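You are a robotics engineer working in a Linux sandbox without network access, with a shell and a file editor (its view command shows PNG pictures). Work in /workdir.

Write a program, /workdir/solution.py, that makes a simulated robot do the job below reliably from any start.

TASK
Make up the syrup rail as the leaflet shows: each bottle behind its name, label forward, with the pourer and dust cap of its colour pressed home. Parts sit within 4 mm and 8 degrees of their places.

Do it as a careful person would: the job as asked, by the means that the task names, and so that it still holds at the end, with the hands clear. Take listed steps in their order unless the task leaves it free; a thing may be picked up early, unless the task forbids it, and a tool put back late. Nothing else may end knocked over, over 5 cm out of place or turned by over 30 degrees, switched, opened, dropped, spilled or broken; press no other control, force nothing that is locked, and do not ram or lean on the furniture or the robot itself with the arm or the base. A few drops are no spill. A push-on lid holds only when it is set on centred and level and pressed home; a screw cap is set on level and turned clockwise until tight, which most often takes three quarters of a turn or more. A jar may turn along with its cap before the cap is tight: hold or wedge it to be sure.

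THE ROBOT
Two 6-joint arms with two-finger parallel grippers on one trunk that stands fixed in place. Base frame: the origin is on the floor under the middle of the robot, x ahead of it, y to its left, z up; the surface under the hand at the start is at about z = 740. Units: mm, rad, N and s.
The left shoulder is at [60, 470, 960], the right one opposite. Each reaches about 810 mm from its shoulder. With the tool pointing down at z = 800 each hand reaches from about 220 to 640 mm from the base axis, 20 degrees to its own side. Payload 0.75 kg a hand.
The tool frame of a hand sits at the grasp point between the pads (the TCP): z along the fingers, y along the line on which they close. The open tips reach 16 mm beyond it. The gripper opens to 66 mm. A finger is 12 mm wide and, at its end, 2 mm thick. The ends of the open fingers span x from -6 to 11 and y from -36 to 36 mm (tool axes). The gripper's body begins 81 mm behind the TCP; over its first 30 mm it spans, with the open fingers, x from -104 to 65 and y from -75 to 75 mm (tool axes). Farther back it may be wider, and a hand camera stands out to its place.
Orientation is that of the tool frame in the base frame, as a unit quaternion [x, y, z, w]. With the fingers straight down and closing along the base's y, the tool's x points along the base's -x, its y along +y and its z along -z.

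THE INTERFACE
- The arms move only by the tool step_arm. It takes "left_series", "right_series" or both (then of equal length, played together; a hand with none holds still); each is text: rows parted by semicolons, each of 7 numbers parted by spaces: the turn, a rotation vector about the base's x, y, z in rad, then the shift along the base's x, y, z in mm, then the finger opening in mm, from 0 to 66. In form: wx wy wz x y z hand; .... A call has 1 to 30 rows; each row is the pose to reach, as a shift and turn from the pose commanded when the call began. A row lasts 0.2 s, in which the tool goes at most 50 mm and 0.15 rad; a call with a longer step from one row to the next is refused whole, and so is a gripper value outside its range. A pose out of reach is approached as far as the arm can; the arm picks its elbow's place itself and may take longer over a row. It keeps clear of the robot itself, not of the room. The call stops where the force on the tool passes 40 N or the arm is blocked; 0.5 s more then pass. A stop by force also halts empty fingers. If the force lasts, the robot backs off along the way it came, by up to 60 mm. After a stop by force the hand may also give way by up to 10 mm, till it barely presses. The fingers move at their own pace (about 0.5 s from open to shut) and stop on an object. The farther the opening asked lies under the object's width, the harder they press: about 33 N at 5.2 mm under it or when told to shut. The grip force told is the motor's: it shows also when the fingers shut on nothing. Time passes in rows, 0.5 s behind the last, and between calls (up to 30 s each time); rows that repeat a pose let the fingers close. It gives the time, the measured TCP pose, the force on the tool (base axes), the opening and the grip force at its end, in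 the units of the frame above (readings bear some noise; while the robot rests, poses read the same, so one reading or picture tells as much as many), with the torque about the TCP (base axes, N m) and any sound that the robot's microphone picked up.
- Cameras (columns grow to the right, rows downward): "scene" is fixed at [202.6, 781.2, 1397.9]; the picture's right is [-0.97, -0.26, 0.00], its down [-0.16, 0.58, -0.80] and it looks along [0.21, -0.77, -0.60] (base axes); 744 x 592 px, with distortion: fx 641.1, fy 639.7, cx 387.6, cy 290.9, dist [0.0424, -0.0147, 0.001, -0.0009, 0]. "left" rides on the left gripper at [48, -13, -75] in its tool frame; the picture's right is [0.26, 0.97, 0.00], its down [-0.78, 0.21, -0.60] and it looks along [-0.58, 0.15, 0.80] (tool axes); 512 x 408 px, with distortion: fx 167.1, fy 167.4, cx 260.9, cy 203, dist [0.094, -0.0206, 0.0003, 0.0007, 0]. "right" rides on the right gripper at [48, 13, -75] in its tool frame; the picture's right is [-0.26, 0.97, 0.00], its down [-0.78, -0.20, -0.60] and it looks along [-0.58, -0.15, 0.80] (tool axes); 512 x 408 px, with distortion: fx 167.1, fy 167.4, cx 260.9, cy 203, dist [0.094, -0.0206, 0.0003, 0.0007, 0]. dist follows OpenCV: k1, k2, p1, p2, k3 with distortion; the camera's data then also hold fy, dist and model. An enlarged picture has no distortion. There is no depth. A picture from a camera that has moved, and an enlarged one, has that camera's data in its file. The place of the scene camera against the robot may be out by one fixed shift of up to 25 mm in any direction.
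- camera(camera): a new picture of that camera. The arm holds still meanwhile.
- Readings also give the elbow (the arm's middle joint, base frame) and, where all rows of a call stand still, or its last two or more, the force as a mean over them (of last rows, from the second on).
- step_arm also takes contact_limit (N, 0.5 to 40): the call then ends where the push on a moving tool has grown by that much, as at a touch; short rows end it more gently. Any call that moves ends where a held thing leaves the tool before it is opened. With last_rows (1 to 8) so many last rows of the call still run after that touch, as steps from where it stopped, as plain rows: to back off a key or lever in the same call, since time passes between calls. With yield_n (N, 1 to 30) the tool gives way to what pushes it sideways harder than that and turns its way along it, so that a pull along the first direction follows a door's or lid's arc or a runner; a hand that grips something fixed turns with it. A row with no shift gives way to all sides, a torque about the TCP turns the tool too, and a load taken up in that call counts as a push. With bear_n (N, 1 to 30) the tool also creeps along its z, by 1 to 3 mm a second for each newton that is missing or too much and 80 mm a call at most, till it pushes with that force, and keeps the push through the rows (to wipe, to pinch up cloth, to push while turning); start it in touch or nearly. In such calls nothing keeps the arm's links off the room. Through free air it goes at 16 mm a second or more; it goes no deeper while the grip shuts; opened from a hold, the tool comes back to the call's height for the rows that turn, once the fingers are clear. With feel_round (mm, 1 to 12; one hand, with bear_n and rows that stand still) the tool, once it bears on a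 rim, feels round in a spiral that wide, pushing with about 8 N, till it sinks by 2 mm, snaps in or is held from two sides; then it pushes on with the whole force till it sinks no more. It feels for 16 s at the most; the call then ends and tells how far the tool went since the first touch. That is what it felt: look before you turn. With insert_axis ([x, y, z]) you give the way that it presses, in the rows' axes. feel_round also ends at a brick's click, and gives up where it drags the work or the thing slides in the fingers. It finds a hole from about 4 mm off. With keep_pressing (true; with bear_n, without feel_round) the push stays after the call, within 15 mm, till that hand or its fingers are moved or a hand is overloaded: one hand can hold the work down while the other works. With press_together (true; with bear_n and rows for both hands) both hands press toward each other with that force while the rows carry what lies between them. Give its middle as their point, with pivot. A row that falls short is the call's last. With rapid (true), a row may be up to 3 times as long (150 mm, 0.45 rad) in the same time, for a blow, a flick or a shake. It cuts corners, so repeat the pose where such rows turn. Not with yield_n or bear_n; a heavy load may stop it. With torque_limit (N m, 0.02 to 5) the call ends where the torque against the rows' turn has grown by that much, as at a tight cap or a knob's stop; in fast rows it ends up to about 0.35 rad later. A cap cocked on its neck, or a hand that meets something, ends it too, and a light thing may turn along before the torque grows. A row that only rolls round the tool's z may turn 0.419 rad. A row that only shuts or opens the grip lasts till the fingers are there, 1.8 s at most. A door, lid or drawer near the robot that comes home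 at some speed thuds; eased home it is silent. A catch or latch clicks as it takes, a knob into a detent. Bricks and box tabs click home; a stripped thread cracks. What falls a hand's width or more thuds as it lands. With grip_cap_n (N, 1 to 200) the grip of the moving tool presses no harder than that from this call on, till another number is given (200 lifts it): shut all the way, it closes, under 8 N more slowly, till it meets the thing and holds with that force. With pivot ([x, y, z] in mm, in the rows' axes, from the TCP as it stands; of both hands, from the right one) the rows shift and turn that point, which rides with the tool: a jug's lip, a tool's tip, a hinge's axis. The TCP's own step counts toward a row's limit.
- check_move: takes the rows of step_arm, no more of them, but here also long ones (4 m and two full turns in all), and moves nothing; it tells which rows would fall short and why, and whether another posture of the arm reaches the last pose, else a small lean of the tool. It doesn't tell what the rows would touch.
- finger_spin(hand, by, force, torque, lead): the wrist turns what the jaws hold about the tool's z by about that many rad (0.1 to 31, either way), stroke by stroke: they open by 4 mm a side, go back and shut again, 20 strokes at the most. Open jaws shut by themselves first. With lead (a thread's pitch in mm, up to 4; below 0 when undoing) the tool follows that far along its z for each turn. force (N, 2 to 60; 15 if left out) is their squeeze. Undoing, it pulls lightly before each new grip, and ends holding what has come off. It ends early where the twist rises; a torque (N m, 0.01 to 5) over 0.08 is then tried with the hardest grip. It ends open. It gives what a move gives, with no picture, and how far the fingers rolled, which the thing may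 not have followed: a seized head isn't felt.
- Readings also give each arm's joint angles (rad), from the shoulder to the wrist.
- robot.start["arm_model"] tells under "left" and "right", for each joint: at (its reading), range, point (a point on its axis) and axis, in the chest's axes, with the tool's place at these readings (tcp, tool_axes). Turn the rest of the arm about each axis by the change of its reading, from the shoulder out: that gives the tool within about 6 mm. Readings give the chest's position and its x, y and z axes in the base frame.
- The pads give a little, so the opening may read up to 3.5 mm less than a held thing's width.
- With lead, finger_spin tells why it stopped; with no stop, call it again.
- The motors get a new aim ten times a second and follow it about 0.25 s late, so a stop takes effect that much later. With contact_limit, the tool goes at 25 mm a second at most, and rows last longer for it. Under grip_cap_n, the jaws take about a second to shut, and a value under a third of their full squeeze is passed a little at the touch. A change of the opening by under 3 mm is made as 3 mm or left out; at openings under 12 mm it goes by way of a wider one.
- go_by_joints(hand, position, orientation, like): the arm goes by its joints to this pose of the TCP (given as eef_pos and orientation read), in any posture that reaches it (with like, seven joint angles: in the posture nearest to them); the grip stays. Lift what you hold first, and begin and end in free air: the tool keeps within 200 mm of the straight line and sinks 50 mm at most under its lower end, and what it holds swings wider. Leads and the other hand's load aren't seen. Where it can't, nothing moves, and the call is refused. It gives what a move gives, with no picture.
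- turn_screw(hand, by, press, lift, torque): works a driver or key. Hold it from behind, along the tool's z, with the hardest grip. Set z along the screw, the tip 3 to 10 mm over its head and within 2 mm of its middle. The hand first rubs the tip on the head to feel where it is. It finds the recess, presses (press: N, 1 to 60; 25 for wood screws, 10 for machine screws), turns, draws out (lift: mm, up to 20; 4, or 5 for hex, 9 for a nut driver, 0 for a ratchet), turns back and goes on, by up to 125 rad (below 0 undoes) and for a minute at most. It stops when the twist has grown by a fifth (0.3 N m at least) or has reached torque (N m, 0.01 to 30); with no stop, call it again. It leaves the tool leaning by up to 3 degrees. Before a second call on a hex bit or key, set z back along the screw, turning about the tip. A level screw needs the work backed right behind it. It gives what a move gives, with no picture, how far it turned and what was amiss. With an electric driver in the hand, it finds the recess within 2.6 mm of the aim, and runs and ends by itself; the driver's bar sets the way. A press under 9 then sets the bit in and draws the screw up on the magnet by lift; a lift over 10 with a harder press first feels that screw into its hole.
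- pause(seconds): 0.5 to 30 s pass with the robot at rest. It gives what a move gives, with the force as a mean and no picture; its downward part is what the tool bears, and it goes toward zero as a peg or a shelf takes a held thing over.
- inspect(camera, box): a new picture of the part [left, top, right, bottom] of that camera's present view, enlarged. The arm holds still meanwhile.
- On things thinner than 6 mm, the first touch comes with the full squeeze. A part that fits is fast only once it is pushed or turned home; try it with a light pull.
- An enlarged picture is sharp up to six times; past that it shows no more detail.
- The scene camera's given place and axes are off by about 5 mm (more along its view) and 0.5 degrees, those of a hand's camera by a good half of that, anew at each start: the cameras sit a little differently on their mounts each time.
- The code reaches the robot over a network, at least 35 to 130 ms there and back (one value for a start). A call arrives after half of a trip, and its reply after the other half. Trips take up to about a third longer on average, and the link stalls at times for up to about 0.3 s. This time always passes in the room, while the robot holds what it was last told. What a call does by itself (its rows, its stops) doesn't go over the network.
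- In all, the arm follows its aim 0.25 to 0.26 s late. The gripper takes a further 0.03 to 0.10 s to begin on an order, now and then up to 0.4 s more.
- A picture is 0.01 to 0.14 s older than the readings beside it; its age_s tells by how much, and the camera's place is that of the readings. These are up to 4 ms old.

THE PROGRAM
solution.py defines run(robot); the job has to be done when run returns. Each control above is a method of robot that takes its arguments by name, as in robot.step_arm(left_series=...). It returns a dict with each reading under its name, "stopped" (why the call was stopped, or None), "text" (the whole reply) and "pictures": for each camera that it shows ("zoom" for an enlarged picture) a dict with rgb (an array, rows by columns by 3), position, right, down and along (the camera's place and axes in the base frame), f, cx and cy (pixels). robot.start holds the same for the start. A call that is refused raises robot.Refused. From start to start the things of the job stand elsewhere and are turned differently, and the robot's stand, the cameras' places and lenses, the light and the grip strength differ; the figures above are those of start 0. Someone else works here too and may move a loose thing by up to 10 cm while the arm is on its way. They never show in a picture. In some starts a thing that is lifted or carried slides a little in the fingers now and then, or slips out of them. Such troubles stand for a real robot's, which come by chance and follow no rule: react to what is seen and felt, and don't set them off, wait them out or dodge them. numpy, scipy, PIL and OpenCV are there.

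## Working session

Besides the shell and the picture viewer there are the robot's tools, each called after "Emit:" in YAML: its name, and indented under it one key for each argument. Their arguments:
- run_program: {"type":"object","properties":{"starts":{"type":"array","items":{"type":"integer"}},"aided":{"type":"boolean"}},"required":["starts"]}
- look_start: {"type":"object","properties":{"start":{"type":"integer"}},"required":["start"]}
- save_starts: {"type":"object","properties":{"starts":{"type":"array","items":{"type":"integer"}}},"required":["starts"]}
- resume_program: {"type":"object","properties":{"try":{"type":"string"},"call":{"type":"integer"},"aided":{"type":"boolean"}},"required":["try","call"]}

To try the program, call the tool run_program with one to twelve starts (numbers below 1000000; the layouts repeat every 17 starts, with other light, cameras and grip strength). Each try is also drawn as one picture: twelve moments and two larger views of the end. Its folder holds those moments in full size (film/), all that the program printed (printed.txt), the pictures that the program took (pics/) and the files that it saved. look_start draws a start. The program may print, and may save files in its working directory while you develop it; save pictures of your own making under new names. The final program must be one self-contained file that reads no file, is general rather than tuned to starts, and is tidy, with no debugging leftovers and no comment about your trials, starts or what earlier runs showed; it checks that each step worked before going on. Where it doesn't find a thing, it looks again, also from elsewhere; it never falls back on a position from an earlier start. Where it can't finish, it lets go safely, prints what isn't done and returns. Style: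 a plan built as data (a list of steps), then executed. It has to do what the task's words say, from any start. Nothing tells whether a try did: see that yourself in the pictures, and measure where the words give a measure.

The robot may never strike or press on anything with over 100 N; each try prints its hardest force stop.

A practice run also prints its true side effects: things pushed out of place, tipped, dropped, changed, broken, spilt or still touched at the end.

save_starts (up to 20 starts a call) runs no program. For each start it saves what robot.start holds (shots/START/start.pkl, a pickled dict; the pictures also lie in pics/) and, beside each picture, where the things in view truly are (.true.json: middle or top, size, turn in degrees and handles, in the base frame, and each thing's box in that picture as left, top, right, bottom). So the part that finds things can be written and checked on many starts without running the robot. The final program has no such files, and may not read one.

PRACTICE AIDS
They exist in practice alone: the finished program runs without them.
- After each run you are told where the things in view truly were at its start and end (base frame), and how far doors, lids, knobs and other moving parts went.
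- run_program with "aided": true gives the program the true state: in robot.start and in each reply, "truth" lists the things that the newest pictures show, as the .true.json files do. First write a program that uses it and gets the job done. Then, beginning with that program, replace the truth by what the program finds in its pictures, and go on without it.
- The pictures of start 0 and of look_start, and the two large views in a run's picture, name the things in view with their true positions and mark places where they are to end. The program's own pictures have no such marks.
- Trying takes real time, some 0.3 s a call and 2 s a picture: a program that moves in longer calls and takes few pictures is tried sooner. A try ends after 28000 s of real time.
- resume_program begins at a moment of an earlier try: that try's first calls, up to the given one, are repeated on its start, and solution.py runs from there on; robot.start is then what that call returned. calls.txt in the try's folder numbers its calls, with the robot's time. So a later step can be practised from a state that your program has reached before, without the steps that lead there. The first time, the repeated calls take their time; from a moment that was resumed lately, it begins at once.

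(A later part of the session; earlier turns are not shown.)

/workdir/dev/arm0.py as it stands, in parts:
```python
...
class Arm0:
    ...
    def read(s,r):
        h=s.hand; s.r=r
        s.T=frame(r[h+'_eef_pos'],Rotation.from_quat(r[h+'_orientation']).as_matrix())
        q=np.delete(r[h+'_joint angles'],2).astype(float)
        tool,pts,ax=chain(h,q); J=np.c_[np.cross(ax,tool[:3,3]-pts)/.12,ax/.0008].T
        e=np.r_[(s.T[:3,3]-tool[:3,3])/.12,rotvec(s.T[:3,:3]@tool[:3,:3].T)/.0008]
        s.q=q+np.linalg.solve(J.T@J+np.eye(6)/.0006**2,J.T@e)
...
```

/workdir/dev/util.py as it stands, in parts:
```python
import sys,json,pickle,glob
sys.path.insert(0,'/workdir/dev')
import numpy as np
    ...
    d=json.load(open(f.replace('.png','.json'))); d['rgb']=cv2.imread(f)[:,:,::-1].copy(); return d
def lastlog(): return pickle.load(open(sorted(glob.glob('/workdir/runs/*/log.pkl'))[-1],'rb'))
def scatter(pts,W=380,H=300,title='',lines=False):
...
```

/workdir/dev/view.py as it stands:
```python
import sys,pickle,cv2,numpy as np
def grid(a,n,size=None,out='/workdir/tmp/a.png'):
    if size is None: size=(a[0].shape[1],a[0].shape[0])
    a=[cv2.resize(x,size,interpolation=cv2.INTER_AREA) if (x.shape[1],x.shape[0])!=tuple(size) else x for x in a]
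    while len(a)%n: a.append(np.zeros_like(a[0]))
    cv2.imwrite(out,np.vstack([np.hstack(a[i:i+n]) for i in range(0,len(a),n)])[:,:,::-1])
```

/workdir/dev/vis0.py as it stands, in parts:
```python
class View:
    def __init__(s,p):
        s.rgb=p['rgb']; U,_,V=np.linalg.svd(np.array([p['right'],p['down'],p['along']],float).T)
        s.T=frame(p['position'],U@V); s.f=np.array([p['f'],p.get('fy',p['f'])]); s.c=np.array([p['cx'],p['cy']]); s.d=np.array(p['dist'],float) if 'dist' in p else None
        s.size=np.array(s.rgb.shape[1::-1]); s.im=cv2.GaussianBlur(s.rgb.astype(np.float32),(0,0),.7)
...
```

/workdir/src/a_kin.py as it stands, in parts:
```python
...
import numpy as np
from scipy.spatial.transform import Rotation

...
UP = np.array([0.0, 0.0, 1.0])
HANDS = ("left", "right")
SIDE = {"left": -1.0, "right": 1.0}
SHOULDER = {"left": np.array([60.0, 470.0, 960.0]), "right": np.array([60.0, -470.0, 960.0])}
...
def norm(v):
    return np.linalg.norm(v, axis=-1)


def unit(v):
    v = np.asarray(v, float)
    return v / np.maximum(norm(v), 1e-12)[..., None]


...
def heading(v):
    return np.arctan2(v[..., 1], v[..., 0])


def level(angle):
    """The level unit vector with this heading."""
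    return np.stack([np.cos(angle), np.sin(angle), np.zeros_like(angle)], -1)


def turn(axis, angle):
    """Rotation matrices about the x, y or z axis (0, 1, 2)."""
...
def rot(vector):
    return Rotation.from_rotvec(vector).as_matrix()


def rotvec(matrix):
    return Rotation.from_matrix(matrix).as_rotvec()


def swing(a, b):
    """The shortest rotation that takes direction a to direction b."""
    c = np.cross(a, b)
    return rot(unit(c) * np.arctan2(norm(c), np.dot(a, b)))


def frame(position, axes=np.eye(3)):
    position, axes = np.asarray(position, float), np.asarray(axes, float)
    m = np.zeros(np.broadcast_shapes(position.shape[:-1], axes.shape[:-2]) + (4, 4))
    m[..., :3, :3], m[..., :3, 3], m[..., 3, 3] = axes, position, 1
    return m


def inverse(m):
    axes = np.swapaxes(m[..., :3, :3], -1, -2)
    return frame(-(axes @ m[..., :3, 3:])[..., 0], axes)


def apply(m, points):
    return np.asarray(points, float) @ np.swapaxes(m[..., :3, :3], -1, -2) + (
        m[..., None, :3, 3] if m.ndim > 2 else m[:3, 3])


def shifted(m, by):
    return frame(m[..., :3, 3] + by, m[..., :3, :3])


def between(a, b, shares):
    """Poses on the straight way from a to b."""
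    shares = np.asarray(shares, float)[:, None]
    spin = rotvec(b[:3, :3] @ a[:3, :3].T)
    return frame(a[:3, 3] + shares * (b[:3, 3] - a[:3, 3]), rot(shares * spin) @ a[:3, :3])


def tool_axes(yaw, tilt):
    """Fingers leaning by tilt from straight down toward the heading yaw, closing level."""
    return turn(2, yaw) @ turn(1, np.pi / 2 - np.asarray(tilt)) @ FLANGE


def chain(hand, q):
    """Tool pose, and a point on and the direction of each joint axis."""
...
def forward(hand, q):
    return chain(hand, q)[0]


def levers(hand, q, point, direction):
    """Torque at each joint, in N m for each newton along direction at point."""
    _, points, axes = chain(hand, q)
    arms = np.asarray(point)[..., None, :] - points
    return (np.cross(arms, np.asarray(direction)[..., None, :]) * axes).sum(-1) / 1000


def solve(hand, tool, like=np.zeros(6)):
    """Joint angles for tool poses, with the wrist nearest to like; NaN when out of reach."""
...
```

View /workdir/tmp/a.png

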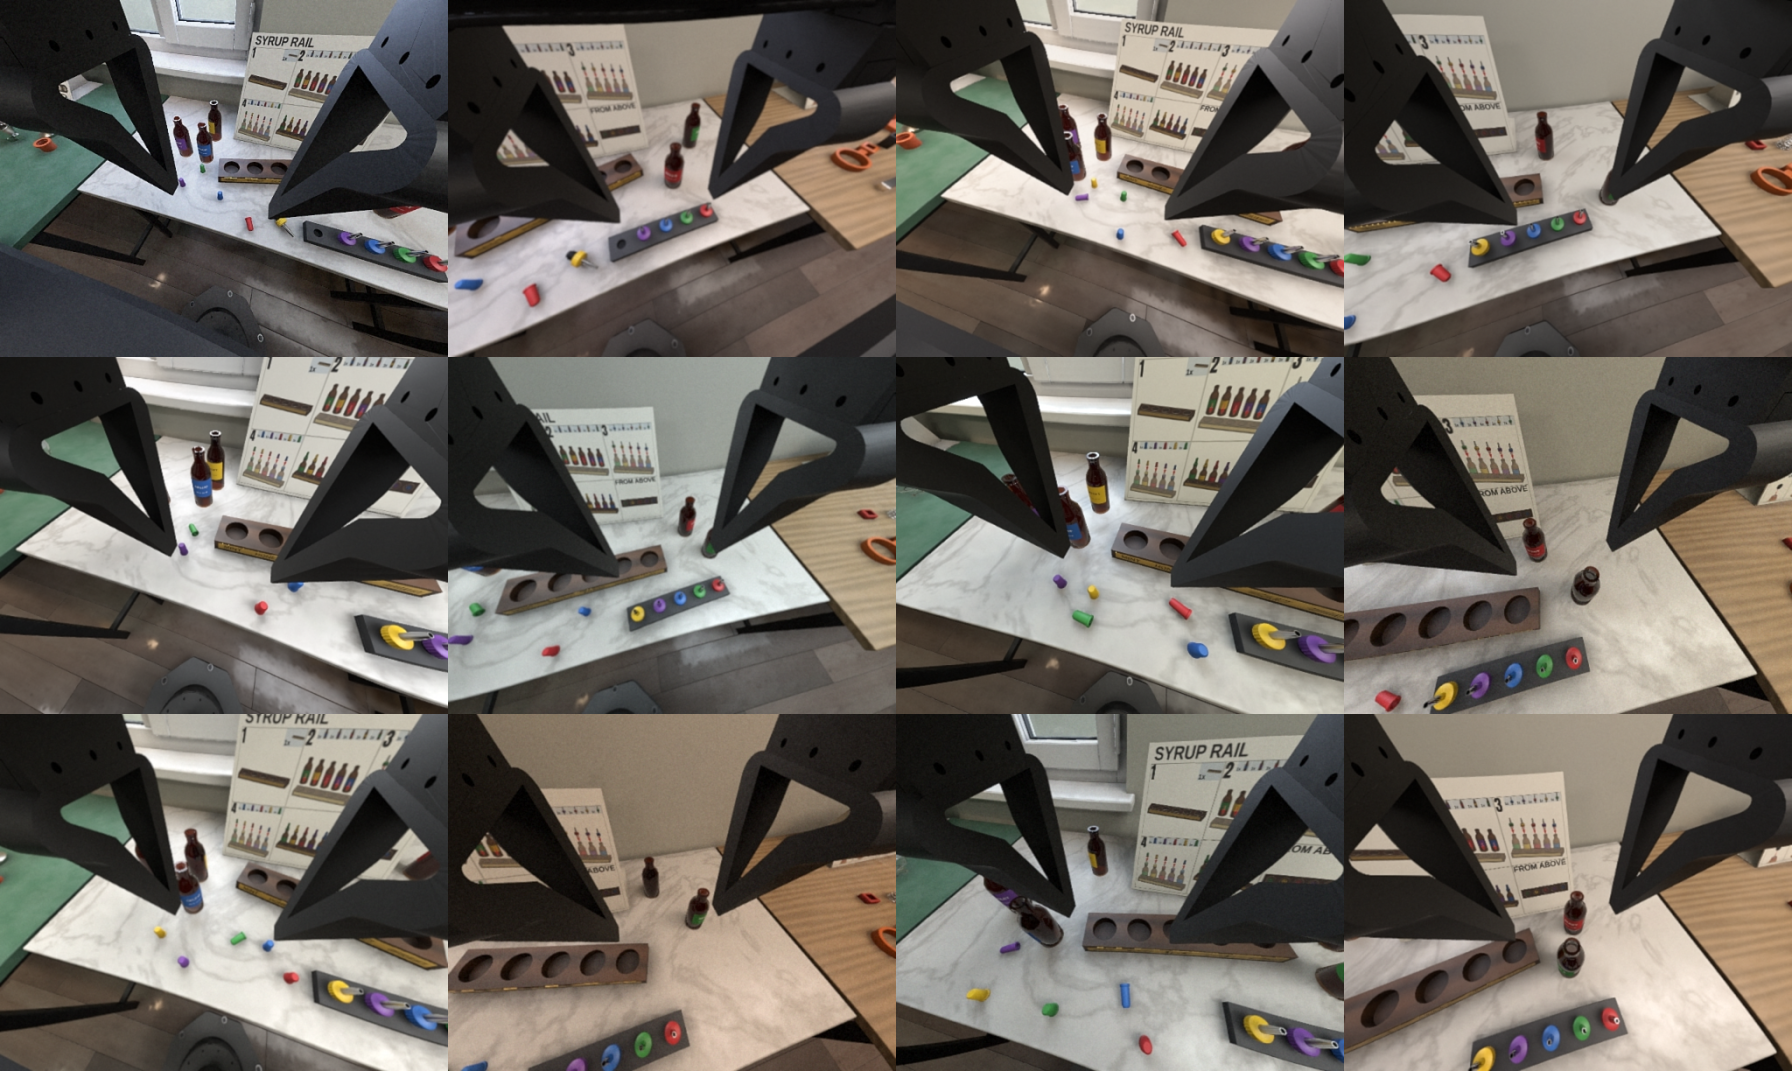

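```bash
cd /workdir; cat > src/b_shapes.py <<'E'

# ---------------------------------------------------------------- shapes

TABLE = 740.0
DARK, TINT, STEEL, BRASS, HOLE = range(5)


class Outline:
    """Points on the edges of a thing, the way along and out of each edge, and what it bounds."""

    def __init__(self):
        self.rows = [np.zeros((0, 10))]

    def add(self, points, along, out, look):
        points = np.atleast_2d(points)
        columns = [np.broadcast_to(v, points.shape) for v in (points, along, out)]
        self.rows.append(np.column_stack(columns + [np.full(len(points), look)]))

    def line(self, a, b, out, look, step):
        a, b = np.asarray(a, float), np.asarray(b, float)
        n = max(1, int(norm(b - a) / step))
        self.add(a + (np.arange(n)[:, None] + 0.5) / n * (b - a), unit(b - a), out, look)

    def table(self):
        return np.vstack(self.rows)


def ring(n):
    return level((np.arange(n) + 0.5) * 2 * np.pi / n)


class Turned:
    """A round part: rows of height, radius and the look of the wall up to the next row."""

    def __init__(self, rows, step):
        self.z, self.r, self.look = np.array(rows, float).T
        self.step, self.length = step, self.z[-1]
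        self.normals = unit(np.c_[np.diff(self.z), -np.diff(self.r)])
        self.walls = np.flatnonzero(np.diff(self.z) > 0)
        self.middle = UP * self.length / 2

    def hulls(self, look=None):
        return [np.vstack([ring(16) * self.r[k] + UP * self.z[k] for k in (i, i + 1)])
                for i in self.walls if look in (None, self.look[i])]

    def outline(self, eye):
        edges, z, r = Outline(), self.z, self.r
        for i in self.walls:
            radial, axial = self.normals[i]
            cosine = (r[i] - axial / radial * (eye[2] - z[i])) / max(norm(eye[:2]), 1e-6)
            for side in (-1, 1) if abs(cosine) < 1 else ():
                e = level(heading(eye) + side * np.arccos(cosine))
                edges.line(e * r[i] + UP * z[i], e * r[i + 1] + UP * z[i + 1],
                           e * radial + UP * axial, self.look[i], self.step)
        for i in range(1, len(z) - 1):
            e = ring(max(1, int(2 * np.pi * r[i] / self.step)))
            points = e * r[i] + UP * z[i]
            a, b = (e * radial + UP * axial for radial, axial in self.normals[i - 1:i + 1])
            turning = ((eye - points) * a).sum(1) * ((eye - points) * b).sum(1) < 0
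            edges.add(points[turning], np.cross(UP, e[turning]), unit(a + b)[turning], self.look[i])
        rows = edges.table()
        return rows[~self.hides(eye, rows[:, :3], rows[:, 9])]

    def hides(self, eye, points, looks):
        """Which points lie behind the part, or before a wall of their own look."""
        i, d = self.walls, (points - eye)[:, None]
        slope = np.diff(self.r)[i] / np.diff(self.z)[i]
        dz = np.where(np.abs(d[..., 2]) < 1e-6, 1e-6, d[..., 2])
        ends = np.sort([(self.z[k] - eye[2]) / dz for k in (i, i + 1)], 0)
        low, high = ends[0], np.minimum(ends[1], np.where(looks[:, None] == self.look[i], 9, 1))
        r0, dr = self.r[i] + slope * (eye[2] - self.z[i]), slope * dz
        bend = (d[..., :2] ** 2).sum(-1) - dr ** 2
        nearest = (r0 * dr - d[..., :2] @ eye[:2]) / np.where(np.abs(bend) < 1e-6, 1e-6, bend)
        t = np.stack([low, high, np.clip(nearest, low, high)])
        depth = (r0 + dr * t - norm(eye[:2] + t[..., None] * d[..., :2])).max(0)
        return ((depth > 0.1) & (low < high)).any(1)


class Holder:
    """A dark bar with a row of five holes along its x; the origin is the middle of its top."""

    def __init__(self, size, pitch, radius, depth, plate=None):
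        self.size, self.radius, self.depth, self.plate = np.array(size, float), radius, depth, plate
        self.holes = np.outer(np.arange(-2, 3), [pitch, 0, 0])
        self.middle = -UP * size[2] / 2

    def hulls(self, look=None):
        return [self.middle + self.size * np.array(list(itertools.product((-0.5, 0.5), repeat=3)))]

    def outline(self, eye):
        edges, axes, half = Outline(), np.eye(3), self.size / 2
        for i, j, k in ((0, 1, 2), (1, 2, 0), (2, 0, 1)):
            for a, b in itertools.product((axes[j], -axes[j]), (axes[k], -axes[k])):
                middle = self.middle + (a + b) * half
                if ((eye - middle) @ a > 0) != ((eye - middle) @ b > 0):
                    out = b if (eye - middle) @ a > 0 else a
                    wider = (a + b) * [1, 1, 0] * (middle[2] < 1 - self.size[2] and bool(self.plate))
                    edges.line(middle + wider - axes[i] * half, middle + wider + axes[i] * half,
                               out, DARK, 4)
        if self.plate and eye[1] < -self.size[1]:
            width, top, bottom = self.plate
            y = -half[1] - 0.3
            edges.line([-width, y, top], [width, y, top], UP, BRASS, 4)
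            edges.line([-width, y, bottom], [width, y, bottom], -UP, BRASS, 4)
        e = ring(int(1.4 * self.radius))
        for hole in self.holes:
            edges.add(hole + e * self.radius, np.cross(UP, e), e, HOLE)
        return edges.table()


class Fingers:
    """Both fingers at one opening, in the tool's frame."""

    middle = np.zeros(3)

    def __init__(self, gap):
        self.gap = gap

    def sides(self, points):
        return [(np.array(points, float) + [0, self.gap / 2, 0]) * [1, s, 1] for s in (-1, 1)]

    def hulls(self, look=None):
        return self.sides([(x, y, z) for z, xs, ys in ((16.2, (-2.7, 7.7), (-0.2, 2.2)),
                                                       (-20, (-16, 14.5), (3.4, 19.2)),
                                                       (-55, (-31, 28), (6.8, 30)))
                           for x in xs for y in ys])

    def outline(self, eye):
        edges = Outline()
        for a, b, c, d, e in self.sides([(7.45, 0, 16), (-2.45, 0, 16), (-15.65, 3.65, -20),
                                         (7.45, 2, 16), (14.2, 18.85, -20)]):
            edges.line(a, b, UP, DARK, 0.5)
            edges.line(b, c, [-1, 0, 0], DARK, 1.2)
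            edges.line(d, e, [0, np.sign(e[1]), 0], DARK, 1.2)
        return edges.table()


RAIL = Holder((380, 76, 32), 74, 25.5, 24, plate=(182, -6, -25.8))
BLOCK = Holder((250, 48, 18), 50, 9, 13)
BOTTLE = Turned([(0, 0, DARK), (0, 22.8, DARK), (3, 25, DARK), (90, 25, DARK), (101, 21.9, DARK),
                 (110, 15.9, DARK), (117, 12, DARK), (133.5, 12, DARK), (133.5, 13.2, DARK),
                 (140, 13.2, DARK), (140, 0, DARK)], 2.0)
POURER = Turned([(0, 0, DARK), (0, 6.2, DARK), (4, 8.3, DARK), (21, 8.3, TINT), (21, 13.4, TINT),
                 (32, 13.4, TINT), (36, 5, STEEL), (36, 4.45, STEEL), (49.5, 4.45, STEEL),
                 (68, 3, STEEL), (68, 0, STEEL)], 0.8)
CAP = Turned([(0, 0, TINT), (0, 9, TINT), (3, 9, TINT), (3.8, 7.8, TINT), (29, 7, TINT),
              (32, 5.07, TINT), (32, 0, TINT)], 0.8)
E
cat > src/c_view.py <<'E'

# ---------------------------------------------------------------- pictures

COLOURS = {"green": (-0.7, 1.0, -0.3), "yellow": (0.65, 0.35, -1.0), "red": (1.0, -0.5, -0.5),
           "purple": (0.25, -1.0, 0.75), "blue": (-1.0, 0.0, 1.0)}


def camera_pose(picture):
    u, _, v = np.linalg.svd(np.array([picture[k] for k in ("right", "down", "along")], float).T)
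    return frame(picture["position"], u @ v)


class View:
    """A picture in shares of the table's white, with its camera's pose and what blocks its sight."""

    def __init__(self, picture, pose, white):
        self.rgb = cv2.GaussianBlur(picture["rgb"] / np.float32(white), (0, 0), 0.7)
        self.pose, self.size = pose, np.array(self.rgb.shape[1::-1])
        self.focal = np.array([picture["f"], picture.get("fy", picture["f"])])
        self.centre = np.array([picture["cx"], picture["cy"]])
        self.lens = picture.get("dist")
        self.blind = np.zeros(self.rgb.shape[:2], bool)

    @property
    def eye(self):
        return self.pose[:3, 3]

    def bent(self, x, y):
        if self.lens is None:
            return np.stack([x, y], -1)
        k1, k2, p1, p2, k3 = self.lens
        r2 = np.minimum(x * x + y * y, 3.6)
        gain = 1 + r2 * (k1 + r2 * (k2 + r2 * k3))
        return np.stack([x * gain + 2 * p1 * x * y + p2 * (r2 + 2 * x * x),
                         y * gain + 2 * p2 * x * y + p1 * (r2 + 2 * y * y)], -1)

    def pixels(self, points):
        local = (np.asarray(points, float) - self.eye) @ self.pose[:3, :3]
        depth = np.maximum(local[..., 2], 1e-2)
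        return self.bent(local[..., 0] / depth, local[..., 1] / depth) * self.focal + self.centre

    def rays(self, pixels):
        flat = wanted = (np.asarray(pixels, float) - self.centre) / self.focal
        for _ in range(10):
            flat = flat + 0.85 * (wanted - self.bent(flat[..., 0], flat[..., 1]))
        return unit(np.insert(flat, 2, 1.0, axis=-1) @ self.pose[:3, :3].T)

    def ground(self, pixels, height):
        rays = self.rays(pixels)
        return self.eye + rays * ((height - self.eye[2]) / np.minimum(rays[..., 2:], -1e-3))

    def at(self, image, pixels):
        """The nearest values of an image, zero outside it."""
        index = np.clip(pixels + 0.5, 0, self.size - 1).astype(int)
        within = (pixels > 1).all(-1) & (pixels < self.size - 2).all(-1)
        values = image[index[..., 1], index[..., 0]]
        return values * within.reshape(within.shape + (1,) * (image.ndim - 2))

    def paint(self, shape, pose, look=None, grow=0):
        mask = np.zeros(self.rgb.shape[:2], np.uint8)
        for hull in shape.hulls(look):
            points = apply(pose, hull)
            if self.lens is not None and len(points) < 20:
                shares = np.linspace(0, 1, 6)[:, None, None, None]
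                points = (points[:, None] * shares + points * (1 - shares)).reshape(-1, 3)
            points = points[(points - self.eye) @ self.pose[:3, 2] > 3]
            if len(points) > 2:
                corners = cv2.convexHull((np.clip(self.pixels(points), -4e3, 4e3) * 8).astype(np.int32))
                cv2.fillConvexPoly(mask, corners, 1, shift=3)
                if grow:
                    cv2.polylines(mask, [corners], True, 1, 2 * grow, shift=3)
        return mask > 0

    def likeness(self, look, colour):
        """An image that is higher on what has this look than beside it."""
        if look == TINT:
            return self.rgb @ np.float32(COLOURS[colour])
        if look == BRASS:
            return self.rgb @ np.float32(COLOURS["yellow"]) * 2
        return self.rgb.min(2) * (-4 if look == HOLE else -1)

    def trace(self, shape, pose):
        """The outline's points in the room and in the picture, its normals there, and its looks."""
        rows = shape.outline(apply(inverse(pose), self.eye))
        points = apply(pose, rows[:, :3])
        pixels = self.pixels(points)
        along, out = (self.pixels(points + 0.1 * rows[:, k:k + 3] @ pose[:3, :3].T) - pixels
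                      for k in (3, 6))
        normals = unit(along[:, ::-1] * [1, -1])
        normals *= np.where((normals * out).sum(1) < 0, -1, 1)[:, None]
        return points, pixels, normals, rows[:, 9].astype(int)


class Fit:
    """A shape laid onto the edges in a picture, by a search about a guess and then by least squares.

    spread: how far the shift (mm) and the turn (rad) may lie from the guess, in the room's axes.
    """

    def __init__(self, view, shape, guess, spread, colour=None, search=0.0, blind=False):
        self.view, self.shape, self.pose, self.guess = view, shape, guess, guess
        self.open = ~(view.blind | blind)
        self.prior = np.diag(1 / np.repeat(spread, 6 // len(spread)) ** 2)
        self.images = {look: view.likeness(look, colour) for look in set(view.trace(shape, guess)[3])}
        self.found = self.seen = self.match = 0.0
        self.weight = self.prior
        sight = apply(guess, shape.middle) - view.eye
        reach = 6.0
        if search:
            reach = 2.5 * self.search(sight, search / norm(sight))
        for length in np.geomspace(max(reach, 4.0), 2.0, 6):
            self.settle(length)

    def search(self, sight, angle):
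        """Tries turns about the eye and other distances; gives the step between tries in pixels."""
        view, best = self.view, -1.0
        span = norm(view.pixels(view.eye + sight + unit(np.cross(sight, view.pose[:3, 1])) * norm(sight) * angle)
                    - view.pixels(view.eye + sight))
        count = int(np.clip(span / 1.5, 2, 12))
        step = span / count
        slopes = np.zeros((5,) + view.rgb.shape[:2] + (2,), np.float32)
        for look, image in self.images.items():
            soft = cv2.GaussianBlur(image, (0, 0), max(0.5 * step, 0.7)) * max(step, 1.5)
            slopes[look] = -np.stack(np.gradient(soft)[::-1], -1) * self.open[..., None]
        across = unit(np.cross(sight, view.pose[:3, 1]))
        steps = np.linspace(-angle, angle, 2 * count + 1)
        turns = rot((steps[:, None, None] * across + steps[:, None] * np.cross(unit(sight), across)).reshape(-1, 3))
        rolls = (0,) if self.prior[5, 5] > 1000 or isinstance(self.shape, Turned) else (-0.06, -0.03, 0, 0.03, 0.06)
        middle = view.eye + sight
        for roll, farther in itertools.product(rolls, np.clip(angle, 0, 0.06) * np.array([0, -0.7, 0.7])):
            pose = frame(middle + sight * farther, rot(unit(sight) * roll)) @ shifted(self.guess, -middle)
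            points, _, normals, looks = (a[::max(1, len(a) // 120)] for a in view.trace(self.shape, pose))
            pixels = view.pixels(view.eye + (points - view.eye) @ np.swapaxes(turns, 1, 2))
            index = np.clip(pixels + 0.5, 0, view.size - 1).astype(int)
            strength = (slopes[looks, index[..., 1], index[..., 0]] * normals).sum(-1)
            strength = np.where(looks == STEEL, np.abs(strength), np.maximum(strength, 0))
            scores = (strength / (strength + 0.08) * view.at(self.open, pixels)).sum(1) / max(len(points), 1)
            if scores.max() > best:
                best = scores.max()
                self.pose = frame(view.eye, turns[scores.argmax()]) @ shifted(pose, -view.eye)
        return step

    def settle(self, length):
        """Finds each edge within length pixels of the outline and moves the shape to them."""
        view = self.view
        points, pixels, normals, looks = view.trace(self.shape, self.pose)
        shown = view.at(self.open, pixels + normals * 2) & view.at(self.open, pixels - normals * 2)
        self.seen = shown.sum() / max(len(shown), 1)
        if shown.sum() < 8:
            self.found = self.match = 0.0
            return
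        points, pixels, normals, looks = (a[shown] for a in (points, pixels, normals, looks))
        steps = np.arange(-length - 1.5, length + 1.6, 0.5)
        strength = np.zeros((len(points), len(steps) - 4))
        for aside in (-1.5, 0, 1.5):
            grid = np.float32((pixels + aside * normals[:, ::-1] * [1, -1])[:, None] + steps[:, None] * normals[:, None])
            for look, image in self.images.items():
                values = cv2.remap(image, grid[..., 0], grid[..., 1], cv2.INTER_LINEAR, borderMode=cv2.BORDER_REPLICATE)
                strength += (values[:, :-4] - values[:, 4:]) / 3 * (looks == look)[:, None]
        strength, steps = np.where((looks == STEEL)[:, None], np.abs(strength), strength), steps[2:-2]
        peak = np.clip((strength * np.exp(-0.5 * (steps / length) ** 2)).argmax(1), 1, len(steps) - 2)
        a, b, c = (strength[np.arange(len(peak)), peak + k] for k in (-1, 0, 1))
        misses = steps[peak] + 0.5 * np.clip(0.5 * (a - c) / np.minimum(a - 2 * b + c, -1e-6), -1, 1)
        trust = (np.maximum(b, 0) / (np.maximum(b, 0) + 0.04)) ** 2 * (b + 0.1 * np.abs(b) >= np.maximum(a, c))
        slopes = np.stack([((view.pixels(points + 0.01 * e) - pixels) * normals).sum(1) * 100 for e in np.eye(3)], 1)
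        middle = apply(self.pose, self.shape.middle)
        slopes = np.c_[slopes, np.cross(points - middle, slopes)]
        off = np.r_[middle - apply(self.guess, self.shape.middle), rotvec(self.pose[:3, :3] @ self.guess[:3, :3].T)]
        change = np.zeros(6)
        for _ in range(6):
            weights = trust / (1 + ((misses - slopes @ change) / (length / 2.5)) ** 2) ** 2
            self.weight = (slopes.T * weights) @ slopes + self.prior
            change = np.linalg.solve(self.weight, (slopes.T * weights) @ misses - self.prior @ off)
        self.pose = frame(middle + change[:3], rot(change[3:])) @ shifted(self.pose, -middle)
        self.found = float(((trust > 0.25) & (np.abs(misses - slopes @ change) < 1.2)).sum())
        self.match = self.found / len(points)
        self.last = points, pixels, normals, looks, misses - slopes @ change, trust
E
cat > dev/u.py <<'E'
import sys,json,pickle,glob,time
sys.path.insert(0,'/workdir/dev')
for f in sorted(glob.glob('/workdir/src/*.py')): exec(compile(open(f).read(),f,'exec'))
from view import grid
np.set_printoptions(suppress=True,linewidth=190,precision=2)
def lastlog(k=-1): return pickle.load(open(sorted(glob.glob('/workdir/runs/*/log.pkl'))[k],'rb'))
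def draw(view,fits=(),z=1,txt=None):
    im=np.clip(view.rgb*215,0,255).astype(np.uint8); im[view.blind]=im[view.blind]//2+np.uint8([40,0,40]); im=cv2.resize(im,None,fx=z,fy=z,interpolation=cv2.INTER_CUBIC)
    for f in fits:
        if isinstance(f,tuple):
            for p in view.trace(*f)[1]:
                if np.abs(p).max()<5000: cv2.circle(im,tuple(((p+.5)*z*8-4).astype(int)),4,(0,200,255),-1,cv2.LINE_AA,3)
        elif hasattr(f,'last'):
            _,px,n,lk,m,t=f.last
            for p,mm,tt in zip(px,m,t): cv2.circle(im,tuple(((p+.5)*z*8-4).astype(int)),6,(0,255,0) if tt>.25 and abs(mm)<1.2 else (255,0,0),-1,cv2.LINE_AA,3)
    if txt:
        for c,w in(((0,0,0),3),((255,255,0),1)): cv2.putText(im,txt,(4,16),0,.55,c,w)
    return im
E
cat > tmp/t.py <<'E'
exec(open('dev/u.py').read())
a=[]
for s in (0,4,16):
    L=pickle.load(open(f'runs/011_start{s}/log.pkl','rb'))
    r=L[0][4]['bottle rail']; W=frame(np.r_[r['centre'][:2],772],turn(2,np.radians(r['yaw'])))
    o=[];t0=time.time()
    for name,h,p,A,tr in L:
        if h=='scene': continue
        px=p['rgb'].reshape(-1,3); m=px.min(1); wh=np.median(px[m>=np.percentile(m,85)],0)
        v=View(p,camera_pose(p),wh); v.blind=v.paint(Fingers(A[h][2]),shifted(A[h][0],0),grow=8)
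        f=Fit(v,RAIL,W,(40,.1),search=50); o.append((f.match,f.seen,*wh))
        if f.match<.55 : a.append(draw(v,[f],txt=f'{s} {h} {name} {f.match:.2f}'))
    o=np.array(o); print(s,(time.time()-t0)/len(o),o[:,0],o[:,2].astype(int))
print(len(a))
if a: grid(a[:12],4,(448,357))
E
python3 tmp/t.py
```

```text
0 0.2659795085589091 [1.   1.   1.   1.   1.   1.   0.91 0.99 1.   1.   0.83 0.84 0.83 0.96 1.   1.   0.89 0.98 0.97 1.   1.   1.   0.63 0.99 0.98 0.98 1.   0.99 1.   1.   1.   0.99 0.98 0.97 1.   1.  ] [226 209 216 237 225 224 220 233 237 229 233 246 216 229 226 229 232 230 241 240 240 224 236 216 232 229 227 229 216 252 229 253 239 238 223 234]
4 0.26173018046787805 [1.   1.   1.   1.   1.   1.   0.98 1.   1.   0.99 1.   1.   1.   1.   1.   0.86 1.   0.99 1.   1.   1.   0.99 1.   0.92 0.98 0.99 0.99 1.   0.99 0.99 0.98 1.   0.99 1.   1.  ] [211 226 211 230 212 233 234 205 221 225 228 225 216 211 208 229 232 210 214 223 209 222 191 216 201 220 210 190 209 199 211 185 211 208 199]
16 0.2804539402325948 [1.   0.94 0.95 0.97 0.99 1.   0.97 0.87 1.   0.99 1.   0.99 1.   0.98 0.99 1.   1.   1.   0.99 0.99 1.   1.   0.99 1.   1.   0.98 1.   0.97 1.   1.   1.   0.96 1.   1.   1.   1.  ] [203 218 231 230 223 221 206 222 221 222 219 230 198 220 212 243 212 205 200 224 212 232 212 188 193 202 210 200 202 222 211 205 218 190 194 204]
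0
```

```bash
cd /workdir; cat > src/d_arm.py <<'E'

# ---------------------------------------------------------------- arms


class Arm:
    """One arm with its camera. Angles and poses are true ones: readings plus measured offsets."""

    def __init__(self, robot, hand):
        self.robot, self.hand, self.offsets = robot, hand, np.zeros(6)
        self.opening, self.direction, self.cast = 66.0, np.zeros(6), np.ones(3)
        self.read(robot.start)
        self.aim = self.reading + self.lead(self.reading, self.direction)
        self.wide = robot.start["pictures"][hand]
        self.mount = inverse(self.tool) @ camera_pose(self.wide)

    @property
    def joints(self):
        return self.reading + self.offsets

    @property
    def tool(self):
        return forward(self.hand, self.joints)

    def read(self, reply):
        """Takes the joint angles from a reply, sharpened by its finer reading of the tool."""
        hand = self.hand
        q = np.delete(reply[hand + "_joint angles"], 2).astype(float)
        tool, points, axes = chain(hand, q)
        turned = Rotation.from_quat(reply[hand + "_orientation"]).as_matrix() @ tool[:3, :3].T
        slopes = np.c_[np.cross(axes, tool[:3, 3] - points) / 0.12, axes / 0.0008].T
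        miss = np.r_[(reply[hand + "_eef_pos"] - tool[:3, 3]) / 0.12, rotvec(turned) / 0.0008]
        self.reading = q + np.linalg.solve(slopes.T @ slopes + np.eye(6) / 0.0006 ** 2, slopes.T @ miss)
        self.gap, self.force = reply[hand + "_finger_gap"], np.array(reply[hand + "_force"], float)
        self.reply = reply

    def lead(self, q, direction):
        """How far the command has to lie ahead of each joint, against weight and friction."""
        tool, points, _ = chain(self.hand, q)
        wrist = levers(self.hand, q, points[..., 3, :], -UP)
        hand = levers(self.hand, q, tool[..., :3, 3], -UP) - wrist
        sag = wrist * [0, 0.048, 0.023, 0, 0, 0] + hand * [0, 0.008, 0.010, 0.04, 0.019, 0]
        friction = np.array([2.2, 8.3, 7.3, 2.2, 4.4, 2.2]) / 1000 + np.abs(wrist) * [0, 0.022, 0, 0, 0, 0]
        return friction * direction - sag

    def rows_between(self, a, b, length, angle):
        tools = forward(self.hand, a + np.linspace(0, 1, 9)[:, None] * (b - a))
        shift = norm(np.diff(tools[:, :3, 3], axis=0)).max()
        spin = norm(rotvec(tools[1:, :3, :3] @ np.swapaxes(tools[:-1, :3, :3], 1, 2))).max()
        n = int(max(8 * shift / length, 8 * spin / angle, np.abs(b - a).max() / 0.2)) + 1
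        return a + np.arange(1, n + 1)[:, None] / n * (b - a)

    def send(self, commands, **options):
        """Plays joint commands as rows of step_arm; gives the reason if they were stopped."""
        commands = np.vstack([self.rows_between(a, b, 47, 0.14)
                              for a, b in zip(np.vstack([self.aim, commands]), commands)])
        for first in range(0, len(commands), 30):
            part = commands[first:first + 30]
            origin, tools = forward(self.hand, self.aim), forward(self.hand, part)
            rows = np.c_[rotvec(tools[:, :3, :3] @ origin[:3, :3].T), tools[:, :3, 3] - origin[:3, 3],
                         np.full(len(part), self.opening)]
            series = ";".join(" ".join(f"{v:.5f}" for v in row) for row in rows)
            self.read(self.robot.step_arm(**{self.hand + "_series": series}, **options))
            self.aim = part[-1]
            if self.reply["stopped"]:
                return self.reply["stopped"]
        return None

    def follow(self, path, pace=32.0, free=True, **options):
        """Goes through a list of joint angles at about pace mm a row."""
        start, commands = self.reading, []
        path = np.vstack([start, np.asarray(path) - self.offsets])
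        for a, b in zip(path, path[1:]):
            self.direction = np.clip((b - a) / 0.0015, -1, 1)
            rows = self.rows_between(a, b, pace, min(pace / 290, 0.11))
            commands.append(rows + self.lead(rows, self.direction))
        stopped = self.send(np.vstack(commands + [commands[-1][-1]]), **options)
        if free and not stopped:
            moved = (np.abs(self.reading - start) > 0.002) & (np.abs(self.direction) == 1)
            self.aim = self.aim + 0.4 * moved * (self.reading + self.lead(self.reading, self.direction) - self.aim)
        return stopped

    def line(self, goal, start=None, like=None):
        """Joint angles along the straight way to a pose."""
        start, like = (self.tool, self.joints) if start is None else (start, like)
        count = int(max(norm(goal[:3, 3] - start[:3, 3]) / 15, norm(rotvec(goal[:3, :3] @ start[:3, :3].T)) / 0.1)) + 1
        path = []
        for pose in between(start, goal, np.arange(1, count + 1) / count):
            like = solve(self.hand, pose, like)
            path.append(like)
        return np.array(path)

    def move(self, goal, within=None, pace=16.0, **options):
        """Goes straight to a pose; with within, it corrects until it is that near."""
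        for _ in range(4 if within else 1):
            stopped = self.follow(self.line(goal), pace, **options)
            if stopped or not within or norm(self.tool[:3, 3] - goal[:3, 3]) < within:
                break
        return stopped

    def grip(self, opening, **options):
        self.opening = opening
        self.send(np.tile(self.aim, (3, 1)), **options)
        return self.gap

    def look(self, points=None):
        """A picture from the hand, enlarged to hold the given points if there are any."""
        pose = self.tool @ self.mount
        if points is None:
            picture = self.robot.camera(camera=self.hand)["pictures"][self.hand]
        else:
            wide = View(self.wide, pose, 1)
            pixels = np.clip(wide.pixels(points), 0, wide.size)
            low, high = pixels.min(0), pixels.max(0)
            half = wide.size * np.clip(((high - low) / wide.size).max(), 1 / 6, 0.98) / 2
            middle = np.clip((low + high) / 2, half, wide.size - half)
            box = [int(round(v)) for v in np.r_[middle - half, middle + half]]
            picture = self.robot.inspect(camera=self.hand, box=box)["pictures"]["zoom"]
        self.picture = picture
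        bright = np.percentile((picture["rgb"][::4, ::4] / self.cast).min(2), 90)
        view = View(picture, pose, self.cast * max(bright, 130))
        view.blind = view.paint(Fingers(self.gap), self.tool, grow=int(3 + view.focal[0] / 150))
        return view

    def find_fingers(self):
        """Measures where the camera sits on the hand from the edges of the fingers."""
        fingers = Fingers(self.gap)
        view = self.look(apply(self.tool, np.vstack(fingers.sides([(14, 14, -8), (-14, 0, -8), (0, 0, 30)]))))
        view.blind[:] = False
        fit = Fit(view, fingers, self.tool, (6, 0.0003), search=8)
        return fit.match, inverse(fit.pose) @ view.pose


def calibrate(arms, sightings, rail):
    """Joint offsets, camera tilts and the rail's pose that best explain the rail's sightings."""

    def unpack(x):
        return (frame(rail[:3, 3] + [x[0], x[1], 0], turn(2, x[2]) @ rail[:3, :3]),
                dict(zip(HANDS, x[3:].reshape(2, 9))))

    def misses(x):
        pose, errors = unpack(x)
        result = [x[3:] / np.tile([0.01, 0.01, 0.01, 0.03, 0.03, 0.04, 0.005, 0.005, 0.005], 2), x[:3] / [300, 300, 1]]
        for hand, reading, seen, root in sightings:
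            camera = forward(hand, reading + errors[hand][:6]) @ frame(0 * UP, rot(errors[hand][6:])) @ arms[hand].mount
            found = camera @ seen
            result.append(root @ np.r_[apply(found, RAIL.middle) - apply(pose, RAIL.middle), rotvec(found[:3, :3] @ pose[:3, :3].T)])
        return np.concatenate(result)

    x = least_squares(misses, np.zeros(21), loss="soft_l1", x_scale=np.r_[1, 1, [0.003] * 19]).x
    return unpack(x) + (misses(x)[21:].reshape(-1, 6),)


def sighting(arm, fit):
    """What calibrate needs of a fit of the rail: its doubt includes the play in the arm."""
    lever = np.cross(np.eye(3), apply(fit.pose, RAIL.middle) - arm.tool[:3, 3]).T
    play = np.block([[np.eye(3) * 0.7, lever * 0.006], [np.zeros((3, 3)), np.eye(3) * 0.006]])
    doubt = np.linalg.inv(fit.weight) + play @ play.T
    return arm.hand, arm.reading, inverse(fit.view.pose) @ fit.pose, np.linalg.inv(np.linalg.cholesky(doubt))
E
sed -i 's/^from scipy.spatial.transform import Rotation/from scipy.optimize import least_squares\nfrom scipy.spatial.transform import Rotation/' src/a_kin.py
cat > dev/x0.py <<'E'

import pickle
np.set_printoptions(suppress=True,linewidth=190,precision=2)
class Lab:
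    def __init__(s,robot):
        s.robot=robot; s.A={h:Arm(robot,h) for h in HANDS}; s.log=[]; s.T={}; s.tr(robot.start)
    def tr(s,r):
        for x in r.get('truth') or []: s.T[x['name']]=x
    def truth(s,*names):
        s.tr(s.robot.camera(camera='scene'))
        for n in names: t=s.T[n]; print('   truth',n,t['centre'],'yaw',t['yaw'],'tilt',t['tilt'],t['foot_top_z'])
    def look(s,a,name,points=None):
        v=a.look(points); s.log.append(dict(name=name,hand=a.hand,pic=a.picture,pose=v.pose,tool=a.tool,gap=a.gap,cast=a.cast,truth=dict(s.T),reading=a.reading)); return v
    def save(s): pickle.dump(s.log,open('log.pkl','wb'))
    def pose(s,n):
        t=s.T[n]; return frame(np.r_[t['centre'][:2],t['foot_top_z'][0]],turn(2,np.radians(t['yaw'])))
    def home(s,h): s.A[h].follow([solve(h,frame([300,-SIDE[h]*470,1050],tool_axes(0,0.1)))])
    def cal(s,hands=HANDS):
        for h in HANDS: s.home(h)
        s.truth(); rail=shifted(s.pose('bottle rail'),[0,0,32]); S=[]
        for h in hands:
            a=s.A[h]; k=-SIDE[h]; px=a.wide['rgb'].reshape(-1,3); m=px.min(1); c=np.median(px[m>=np.percentile(m,88)],0); a.cast=c/c.mean()
            M=[]
            for g in (40,24): a.grip(g); m,mount=a.find_fingers(); a.mount=mount if m>.5 else a.mount; print(h,'fingers',round(m,2),mount[:3,3])
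            c=rail[:3,3]
            for dx,dy,z,yaw,tilt in [(-90,230,1010,-.9,0),(-120,130,1000,.3,0),(-40,110,980,-.6,.4),(-60,0,960,-.3,.75),(-110,40,1000,-1.2,.5),(-170,60,960,-.6,1.0),(0,230,1000,-1.9,0.)]:
                q=solve(h,frame([c[0]+dx,c[1]+k*dy,z],tool_axes(k*yaw,tilt)))
                if np.isnan(q).any() or q[2]<.4: continue
                a.follow([q]); v=s.look(a,'cal'); f=Fit(v,RAIL,rail,(40,.1),search=50); print(round(f.match,2),round(f.seen,2),end='; ')
                if f.match>.7 and f.seen>.3: S.append(sighting(a,f))
            s.home(h)
        s.rail,E,res=calibrate(s.A,S,rail); print('rail',s.rail[:3,3]-rail[:3,3],'res',norm(res))
        for h in hands: s.A[h].offsets=E[h][:6]; s.A[h].mount=frame(0*UP,rot(E[h][6:]))@s.A[h].mount; print(h,np.degrees(E[h]))
def around(pose,shape,m=8):
    P=apply(pose,np.vstack(shape.hulls())); c=P.mean(0); return P+unit(P-c)*m
def run(robot):
    b=Lab(robot)
    try: run2(b)
    except Exception:
        import traceback; print(traceback.format_exc()[-700:])
    b.save()
E
cat > dev/x1.py <<'E'
def say(a,t): print(t,'tcp',a.tool[:3,3],'F',a.force,'gap',a.gap,a.reply[a.hand+'_gripper_force'],a.reply['stopped'],[l for l in a.reply['text'].split('\n') if 'sound' in l.lower() or 'heard' in l.lower()])
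def run2(b):
    b.cal(['left']); a=b.A['left']; n='honey bottle'; P=b.pose(n); tilt=.5
    well=b.rail@frame([-74,0,-24]); yaw2=heading(well[:3,3]-SHOULDER['left'])+.25
    yaw=heading(P[:3,3]-SHOULDER['left'])+.25
    G=frame(P[:3,3]+UP*128,tool_axes(yaw,tilt)); a.opening=50
    a.follow([solve('left',shifted(G,[0,0,130])),solve('left',G@frame([0,0,-70]))])
    v=b.look(a,'pre',around(P,BOTTLE)); f=Fit(v,BOTTLE,P,(8,.02),search=12); print('bottle',f.match,f.seen,f.pose[:3,3]-P[:3,3],f.pose[:3,2])
    G=frame(apply(f.pose,UP*128),G[:3,:3]); a.move(G,within=1); say(a,'at')
    v=b.look(a,'at',around(f.pose,BOTTLE)); f=Fit(v,BOTTLE,f.pose,(8,.02),search=5); print('in hand',f.match,apply(inverse(a.tool)@f.pose,UP*128))
    a.grip(0); say(a,'shut'); H=inverse(a.tool)@f.pose; b.truth(n)
    a.move(shifted(G,[0,0,55])); say(a,'lifted'); b.truth(n)
    def held(name):
        v=b.look(a,name,around(a.tool@H,BOTTLE)); f=Fit(v,BOTTLE,a.tool@H,(4,.08),search=6); H2=inverse(a.tool)@f.pose; print(name,f.match,f.seen,apply(H2,UP*128),'axis',np.degrees(f.pose[:2,2]),'foot',f.pose[:3,3]); return H2
    H=held('held')
    a.move(shifted(G,[-30,-20,150])); 
    W=frame(well[:3,3]+UP*128,tool_axes(yaw2,tilt))
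    a.follow([solve('left',shifted(W,[-60,40,130])),solve('left',shifted(W,[-60,30,45]))]); H=held('carried')
    v=b.look(a,'rail'); f=Fit(v,RAIL,b.rail,(5,.015),search=8,blind=v.paint(BOTTLE,a.tool@H,grow=4)); w2=f.pose@frame([-74,0,-24]); print('rail',f.match,f.seen,w2[:3,3]-well[:3,3])
    R=swing((W@H)[:3,2],UP)@W[:3,:3]; W=frame(w2[:3,3]-R@H[:3,3],R)
    a.move(shifted(W,[0,0,32]),within=.7); say(a,'above'); b.look(a,'above'); b.truth(n)
    for z in (22,14,6,-2):
        a.move(shifted(W,[0,0,z]),pace=4,free=False); say(a,f'z{z} {a.tool[:3,3]-W[:3,3]}')
    b.truth(n); print(well[:3,3]); a.grip(50); say(a,'open'); a.move(W@frame([0,0,-70])); b.truth(n); b.look(a,'placed',around(well,BOTTLE))
    a.move(shifted(a.tool,[-30,30,90])); b.home('left')
    b.cal(['right']); a=b.A['right']; n='yellow pourer'; P=b.pose(n); B=frame(well[:3,3]); tilt=.75
    yaw=heading(P[:3,3]-SHOULDER['right'])-.5; G=frame(P[:3,3]+UP*27,tool_axes(yaw,tilt)); a.opening=42
    a.follow([solve('right',shifted(G,[0,0,200])),solve('right',G@frame([0,0,-60]))])
    v=b.look(a,'pre',around(P,POURER)); f=Fit(v,POURER,P,(8,.02),'yellow',search=10); print('pourer',f.match,f.seen,f.pose[:3,3]-P[:3,3],f.pose[:3,2])
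    G=frame(apply(f.pose,UP*27),G[:3,:3]); a.move(G,within=1); say(a,'at'); b.look(a,'at',around(f.pose,POURER))
    a.grip(0); say(a,'shut'); H=inverse(a.tool)@f.pose; a.move(shifted(G,[0,0,50])); say(a,'lifted'); b.truth(n)
    v=b.look(a,'held',around(a.tool@H,POURER)); f=Fit(v,POURER,a.tool@H,(4,.08),'yellow',search=6); H=inverse(a.tool)@f.pose; print('held',f.match,f.seen,apply(H,UP*27),np.degrees(f.pose[:2,2]))
    a.move(shifted(G,[0,0,180])); b.look(a,'held2',around(a.tool@H,POURER))
E
cat > build.sh <<'E'
#!/bin/bash
cd /workdir; cat src/[a-d]_*.py "$@" > solution.py
E
chmod +x build.sh; ./build.sh dev/x0.py dev/x1.py; python3 -c "import solution"
```

```text
(no output)
```

Emit:
run_program:
  starts: [0]
  aided: true

```text
start 0: the program ran to its end; ended at 127 s after 90 calls; force stops 0; side effects: rail honey pourer is still touched; picture: runs/012_start0/film.png
truly, at the start (base frame, mm): bottle rail middle [503.0, 85.0, 756.0], turned -95.0 degrees; mint bottle middle [489.0, -303.0, 810.0], turned 22.0 degrees; honey bottle middle [581.0, 352.0, 810.0], turned -153.0 degrees; berry bottle middle [626.0, -229.0, 810.0], turned -98.0 degrees; violet bottle middle [474.0, 462.0, 810.0], turned -86.0 degrees; orgeat bottle middle [454.0, 326.0, 810.0], turned 103.0 degrees; green pourer middle [340.0, -170.0, 779.0], turned -91.0 degrees; green dust cap middle [366.0, 260.0, 756.0], turned -95.0 degrees; yellow pourer middle [343.0, -20.0, 779.0], turned -91.0 degrees; yellow dust cap middle [325.0, 330.0, 756.0], turned -94.0 degrees; red pourer middle [339.0, -220.0, 779.0], turned -91.0 degrees; red dust cap middle [390.0, 52.0, 748.0], turned 13.0 degrees; purple pourer middle [342.0, -70.0, 779.0], turned -91.0 degrees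; purple dust cap middle [383.0, 298.0, 756.0], turned -94.0 degrees; blue pourer middle [341.0, -120.0, 779.0], turned -91.0 degrees; blue dust cap middle [344.0, 200.0, 756.0], turned -88.0 degrees
truly, at the end (base frame, mm): bottle rail middle [503.0, 85.0, 756.0], turned -95.0 degrees; honey bottle middle [509.0, 158.0, 820.0], turned -175.0 degrees; berry bottle middle [626.0, -229.0, 810.0], turned -98.0 degrees; violet bottle middle [474.0, 462.0, 810.0], turned -86.0 degrees; orgeat bottle middle [454.0, 326.0, 810.0], turned 103.0 degrees; green pourer middle [338.0, -173.0, 779.0], turned -93.0 degrees; green dust cap middle [366.0, 260.0, 756.0], turned -95.0 degrees; yellow pourer middle [342.0, -22.0, 953.0], turned -91.0 degrees; yellow dust cap middle [325.0, 330.0, 756.0], turned -94.0 degrees; red pourer middle [338.0, -223.0, 779.0], turned -94.0 degrees; red dust cap middle [390.0, 52.0, 748.0], turned 13.0 degrees; purple pourer middle [340.0, -73.0, 779.0], turned -102.0 degrees; purple dust cap middle [383.0, 298.0, 756.0], turned -94.0 degrees; blue pourer middle [339.0, -123.0, 779.0], turned -92.0 degrees; blue dust cap middle [344.0, 200.0, 756.0], turned -88.0 degrees; pourer block middle [339.0, -123.0, 749.0], turned -91.0 degrees
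.65 -72.91]
left fingers 0.84 [ 48.01 -14.74 -73.29]
1.0 0.15; 1.0 0.76; 0.91 1.0; 1.0 0.42; 0.99 0.75; 1.0 0.86; 1.0 0.69; rail [3.04 2.73 0.  ] res [3.83 1.25 1.87 2.11 4.14 2.43]
left [-0.   -0.05  0.27 -1.04 -0.23 -2.21 -0.23 -0.09  0.02]
bottle 0.9425837320574163 1.0 [ 0.71  3.97 -0.05] [ 0. -0.  1.]
at tcp [581.99 356.16 867.88] F [ 0.7 -0.1 -0.8] gap 49.9 0.0 None []
in hand 0.8146341463414634 [ 0.61 -1.23 -0.49]
shut tcp [582.28 354.94 871.59] F [-4.5  1.4 -1.5] gap 25.0 33.0 None []
   truth honey bottle [581.0, 351.0, 810.0] yaw -153.0 tilt 0 [740.0, 880.0]
lifted tcp [580.26 355.48 917.58] F [-1.3  0.1 -9.2] gap 25.0 33.0 None []
   truth honey bottle [577.0, 352.0, 856.0] yaw -153.0 tilt 1 [786.0, 927.0]
held 0.9041916167664671 0.8106796116504854 [ 3.12 -0.06  1.98] axis [ 0.85 -0.25] foot [576.51 355.92 786.4 ]
carried 0.7964071856287425 0.8106796116504854 [ 2.67 -0.03  2.46] axis [-0.37 -0.04] foot [453.01 192.2  792.56]
rail 0.9891067538126361 0.7637271214642263 [-1.18 -0.34  0.38]
above tcp [511.27 161.05 910.48] F [-3.5  1.6 -8.3] gap 25.0 33.5 None []
   truth honey bottle [508.0, 158.0, 849.0] yaw -174.0 tilt 0 [779.0, 919.0]
z22 [ 0.34 -0.66 23.56] tcp [512.46 160.12 903.37] F [ 2.8 -1.6  2.9] gap 25.0 33.0 None []
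z14 [-0.4  -0.48 15.81] tcp [511.72 160.29 895.62] F [ 3.1 -2.7  4.6] gap 25.0 32.9 None []
z6 [ 0.05 -0.53  7.71] tcp [512.17 160.25 887.52] F [ 2.8 -2.1  4. ] gap 25.0 33.1 None []
z-2 [ 1.   -0.77  2.41] tcp [513.12 160.01 882.23] F [ 2.5 -1.3  8.4] gap 25.0 33.0 None []
   truth honey bottle [510.0, 158.0, 820.0] yaw -175.0 tilt 0 [750.0, 890.0]
[512.2  161.47 748.  ]
open tcp [512.16 159.85 880.77] F [ 0.5 -1.4  3.9] gap 49.9 0.0 None []
   truth honey bottle [509.0, 158.0, 820.0] yaw -175.0 tilt 0 [750.0, 890.0]
right fingers 0.99 [ 49.88  14.75 -80.97]
right fingers 0.85 [ 50.18  14.84 -81.57]
1.0 0.14; 0.91 0.78; 0.91 0.96; 0.9 0.48; 0.91 0.77; 0.95 0.92; 0.84 0.73; rail [ 3.32 -0.82  0.  ] res [2.94 1.38 1.4  2.34 1.77 2.17]
right [ 0.    0.1  -0.03 -0.4  -0.1   2.82  0.05 -0.02  0.03]
pourer 0.7546468401486989 1.0 [ 2.23 -3.3   1.19] [-0.04 -0.    1.  ]
at tcp [344.03 -20.86 777.35] F [-2.9  0.7  9.8] gap 41.6 0.1 None []
shut tcp [345.41 -21.97 776.97] F [ 3.1  0.8 10.3] gap 25.3 32.5 None []
lifted tcp [343.   -27.62 815.06] F [ 1.4  3.4 -7.2] gap 25.3 32.9 None []
   truth yellow pourer [342.0, -25.0, 818.0] yaw -91.0 tilt 3 [783.0, 852.0]
held 0.7951219512195122 0.7454545454545455 [3.6  0.2  2.23] [-0.61 -1.06]
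```

```bash
cd /workdir; cat >> dev/u.py <<'E'
def mkview(l):
    b=np.percentile((l['pic']['rgb'][::4,::4]/l['cast']).min(2),90); v=View(l['pic'],l['pose'],l['cast']*max(b,130))
    v.blind=v.paint(Fingers(l['gap']),l['tool'],grow=int(3+v.focal[0]/150)); return v
def show(L,n=4,size=(448,357),blind=False):
    a=[]
    for l in L:
        im=np.ascontiguousarray((draw(mkview(l)) if blind else l['pic']['rgb'])[::-1,::-1])
        for c,w in(((0,0,0),3),((255,255,0),1)): cv2.putText(im,l['name']+' f%d'%l['pic']['f'],(4,16),0,.55,c,w)
        a.append(im)
    grid(a,n,size)
E
cat > tmp/t.py <<'E'
exec(open('dev/u.py').read())
show([l for l in lastlog() if l['name']!='cal'],blind=True)
E
python3 tmp/t.py
```

```text
(no output)
```

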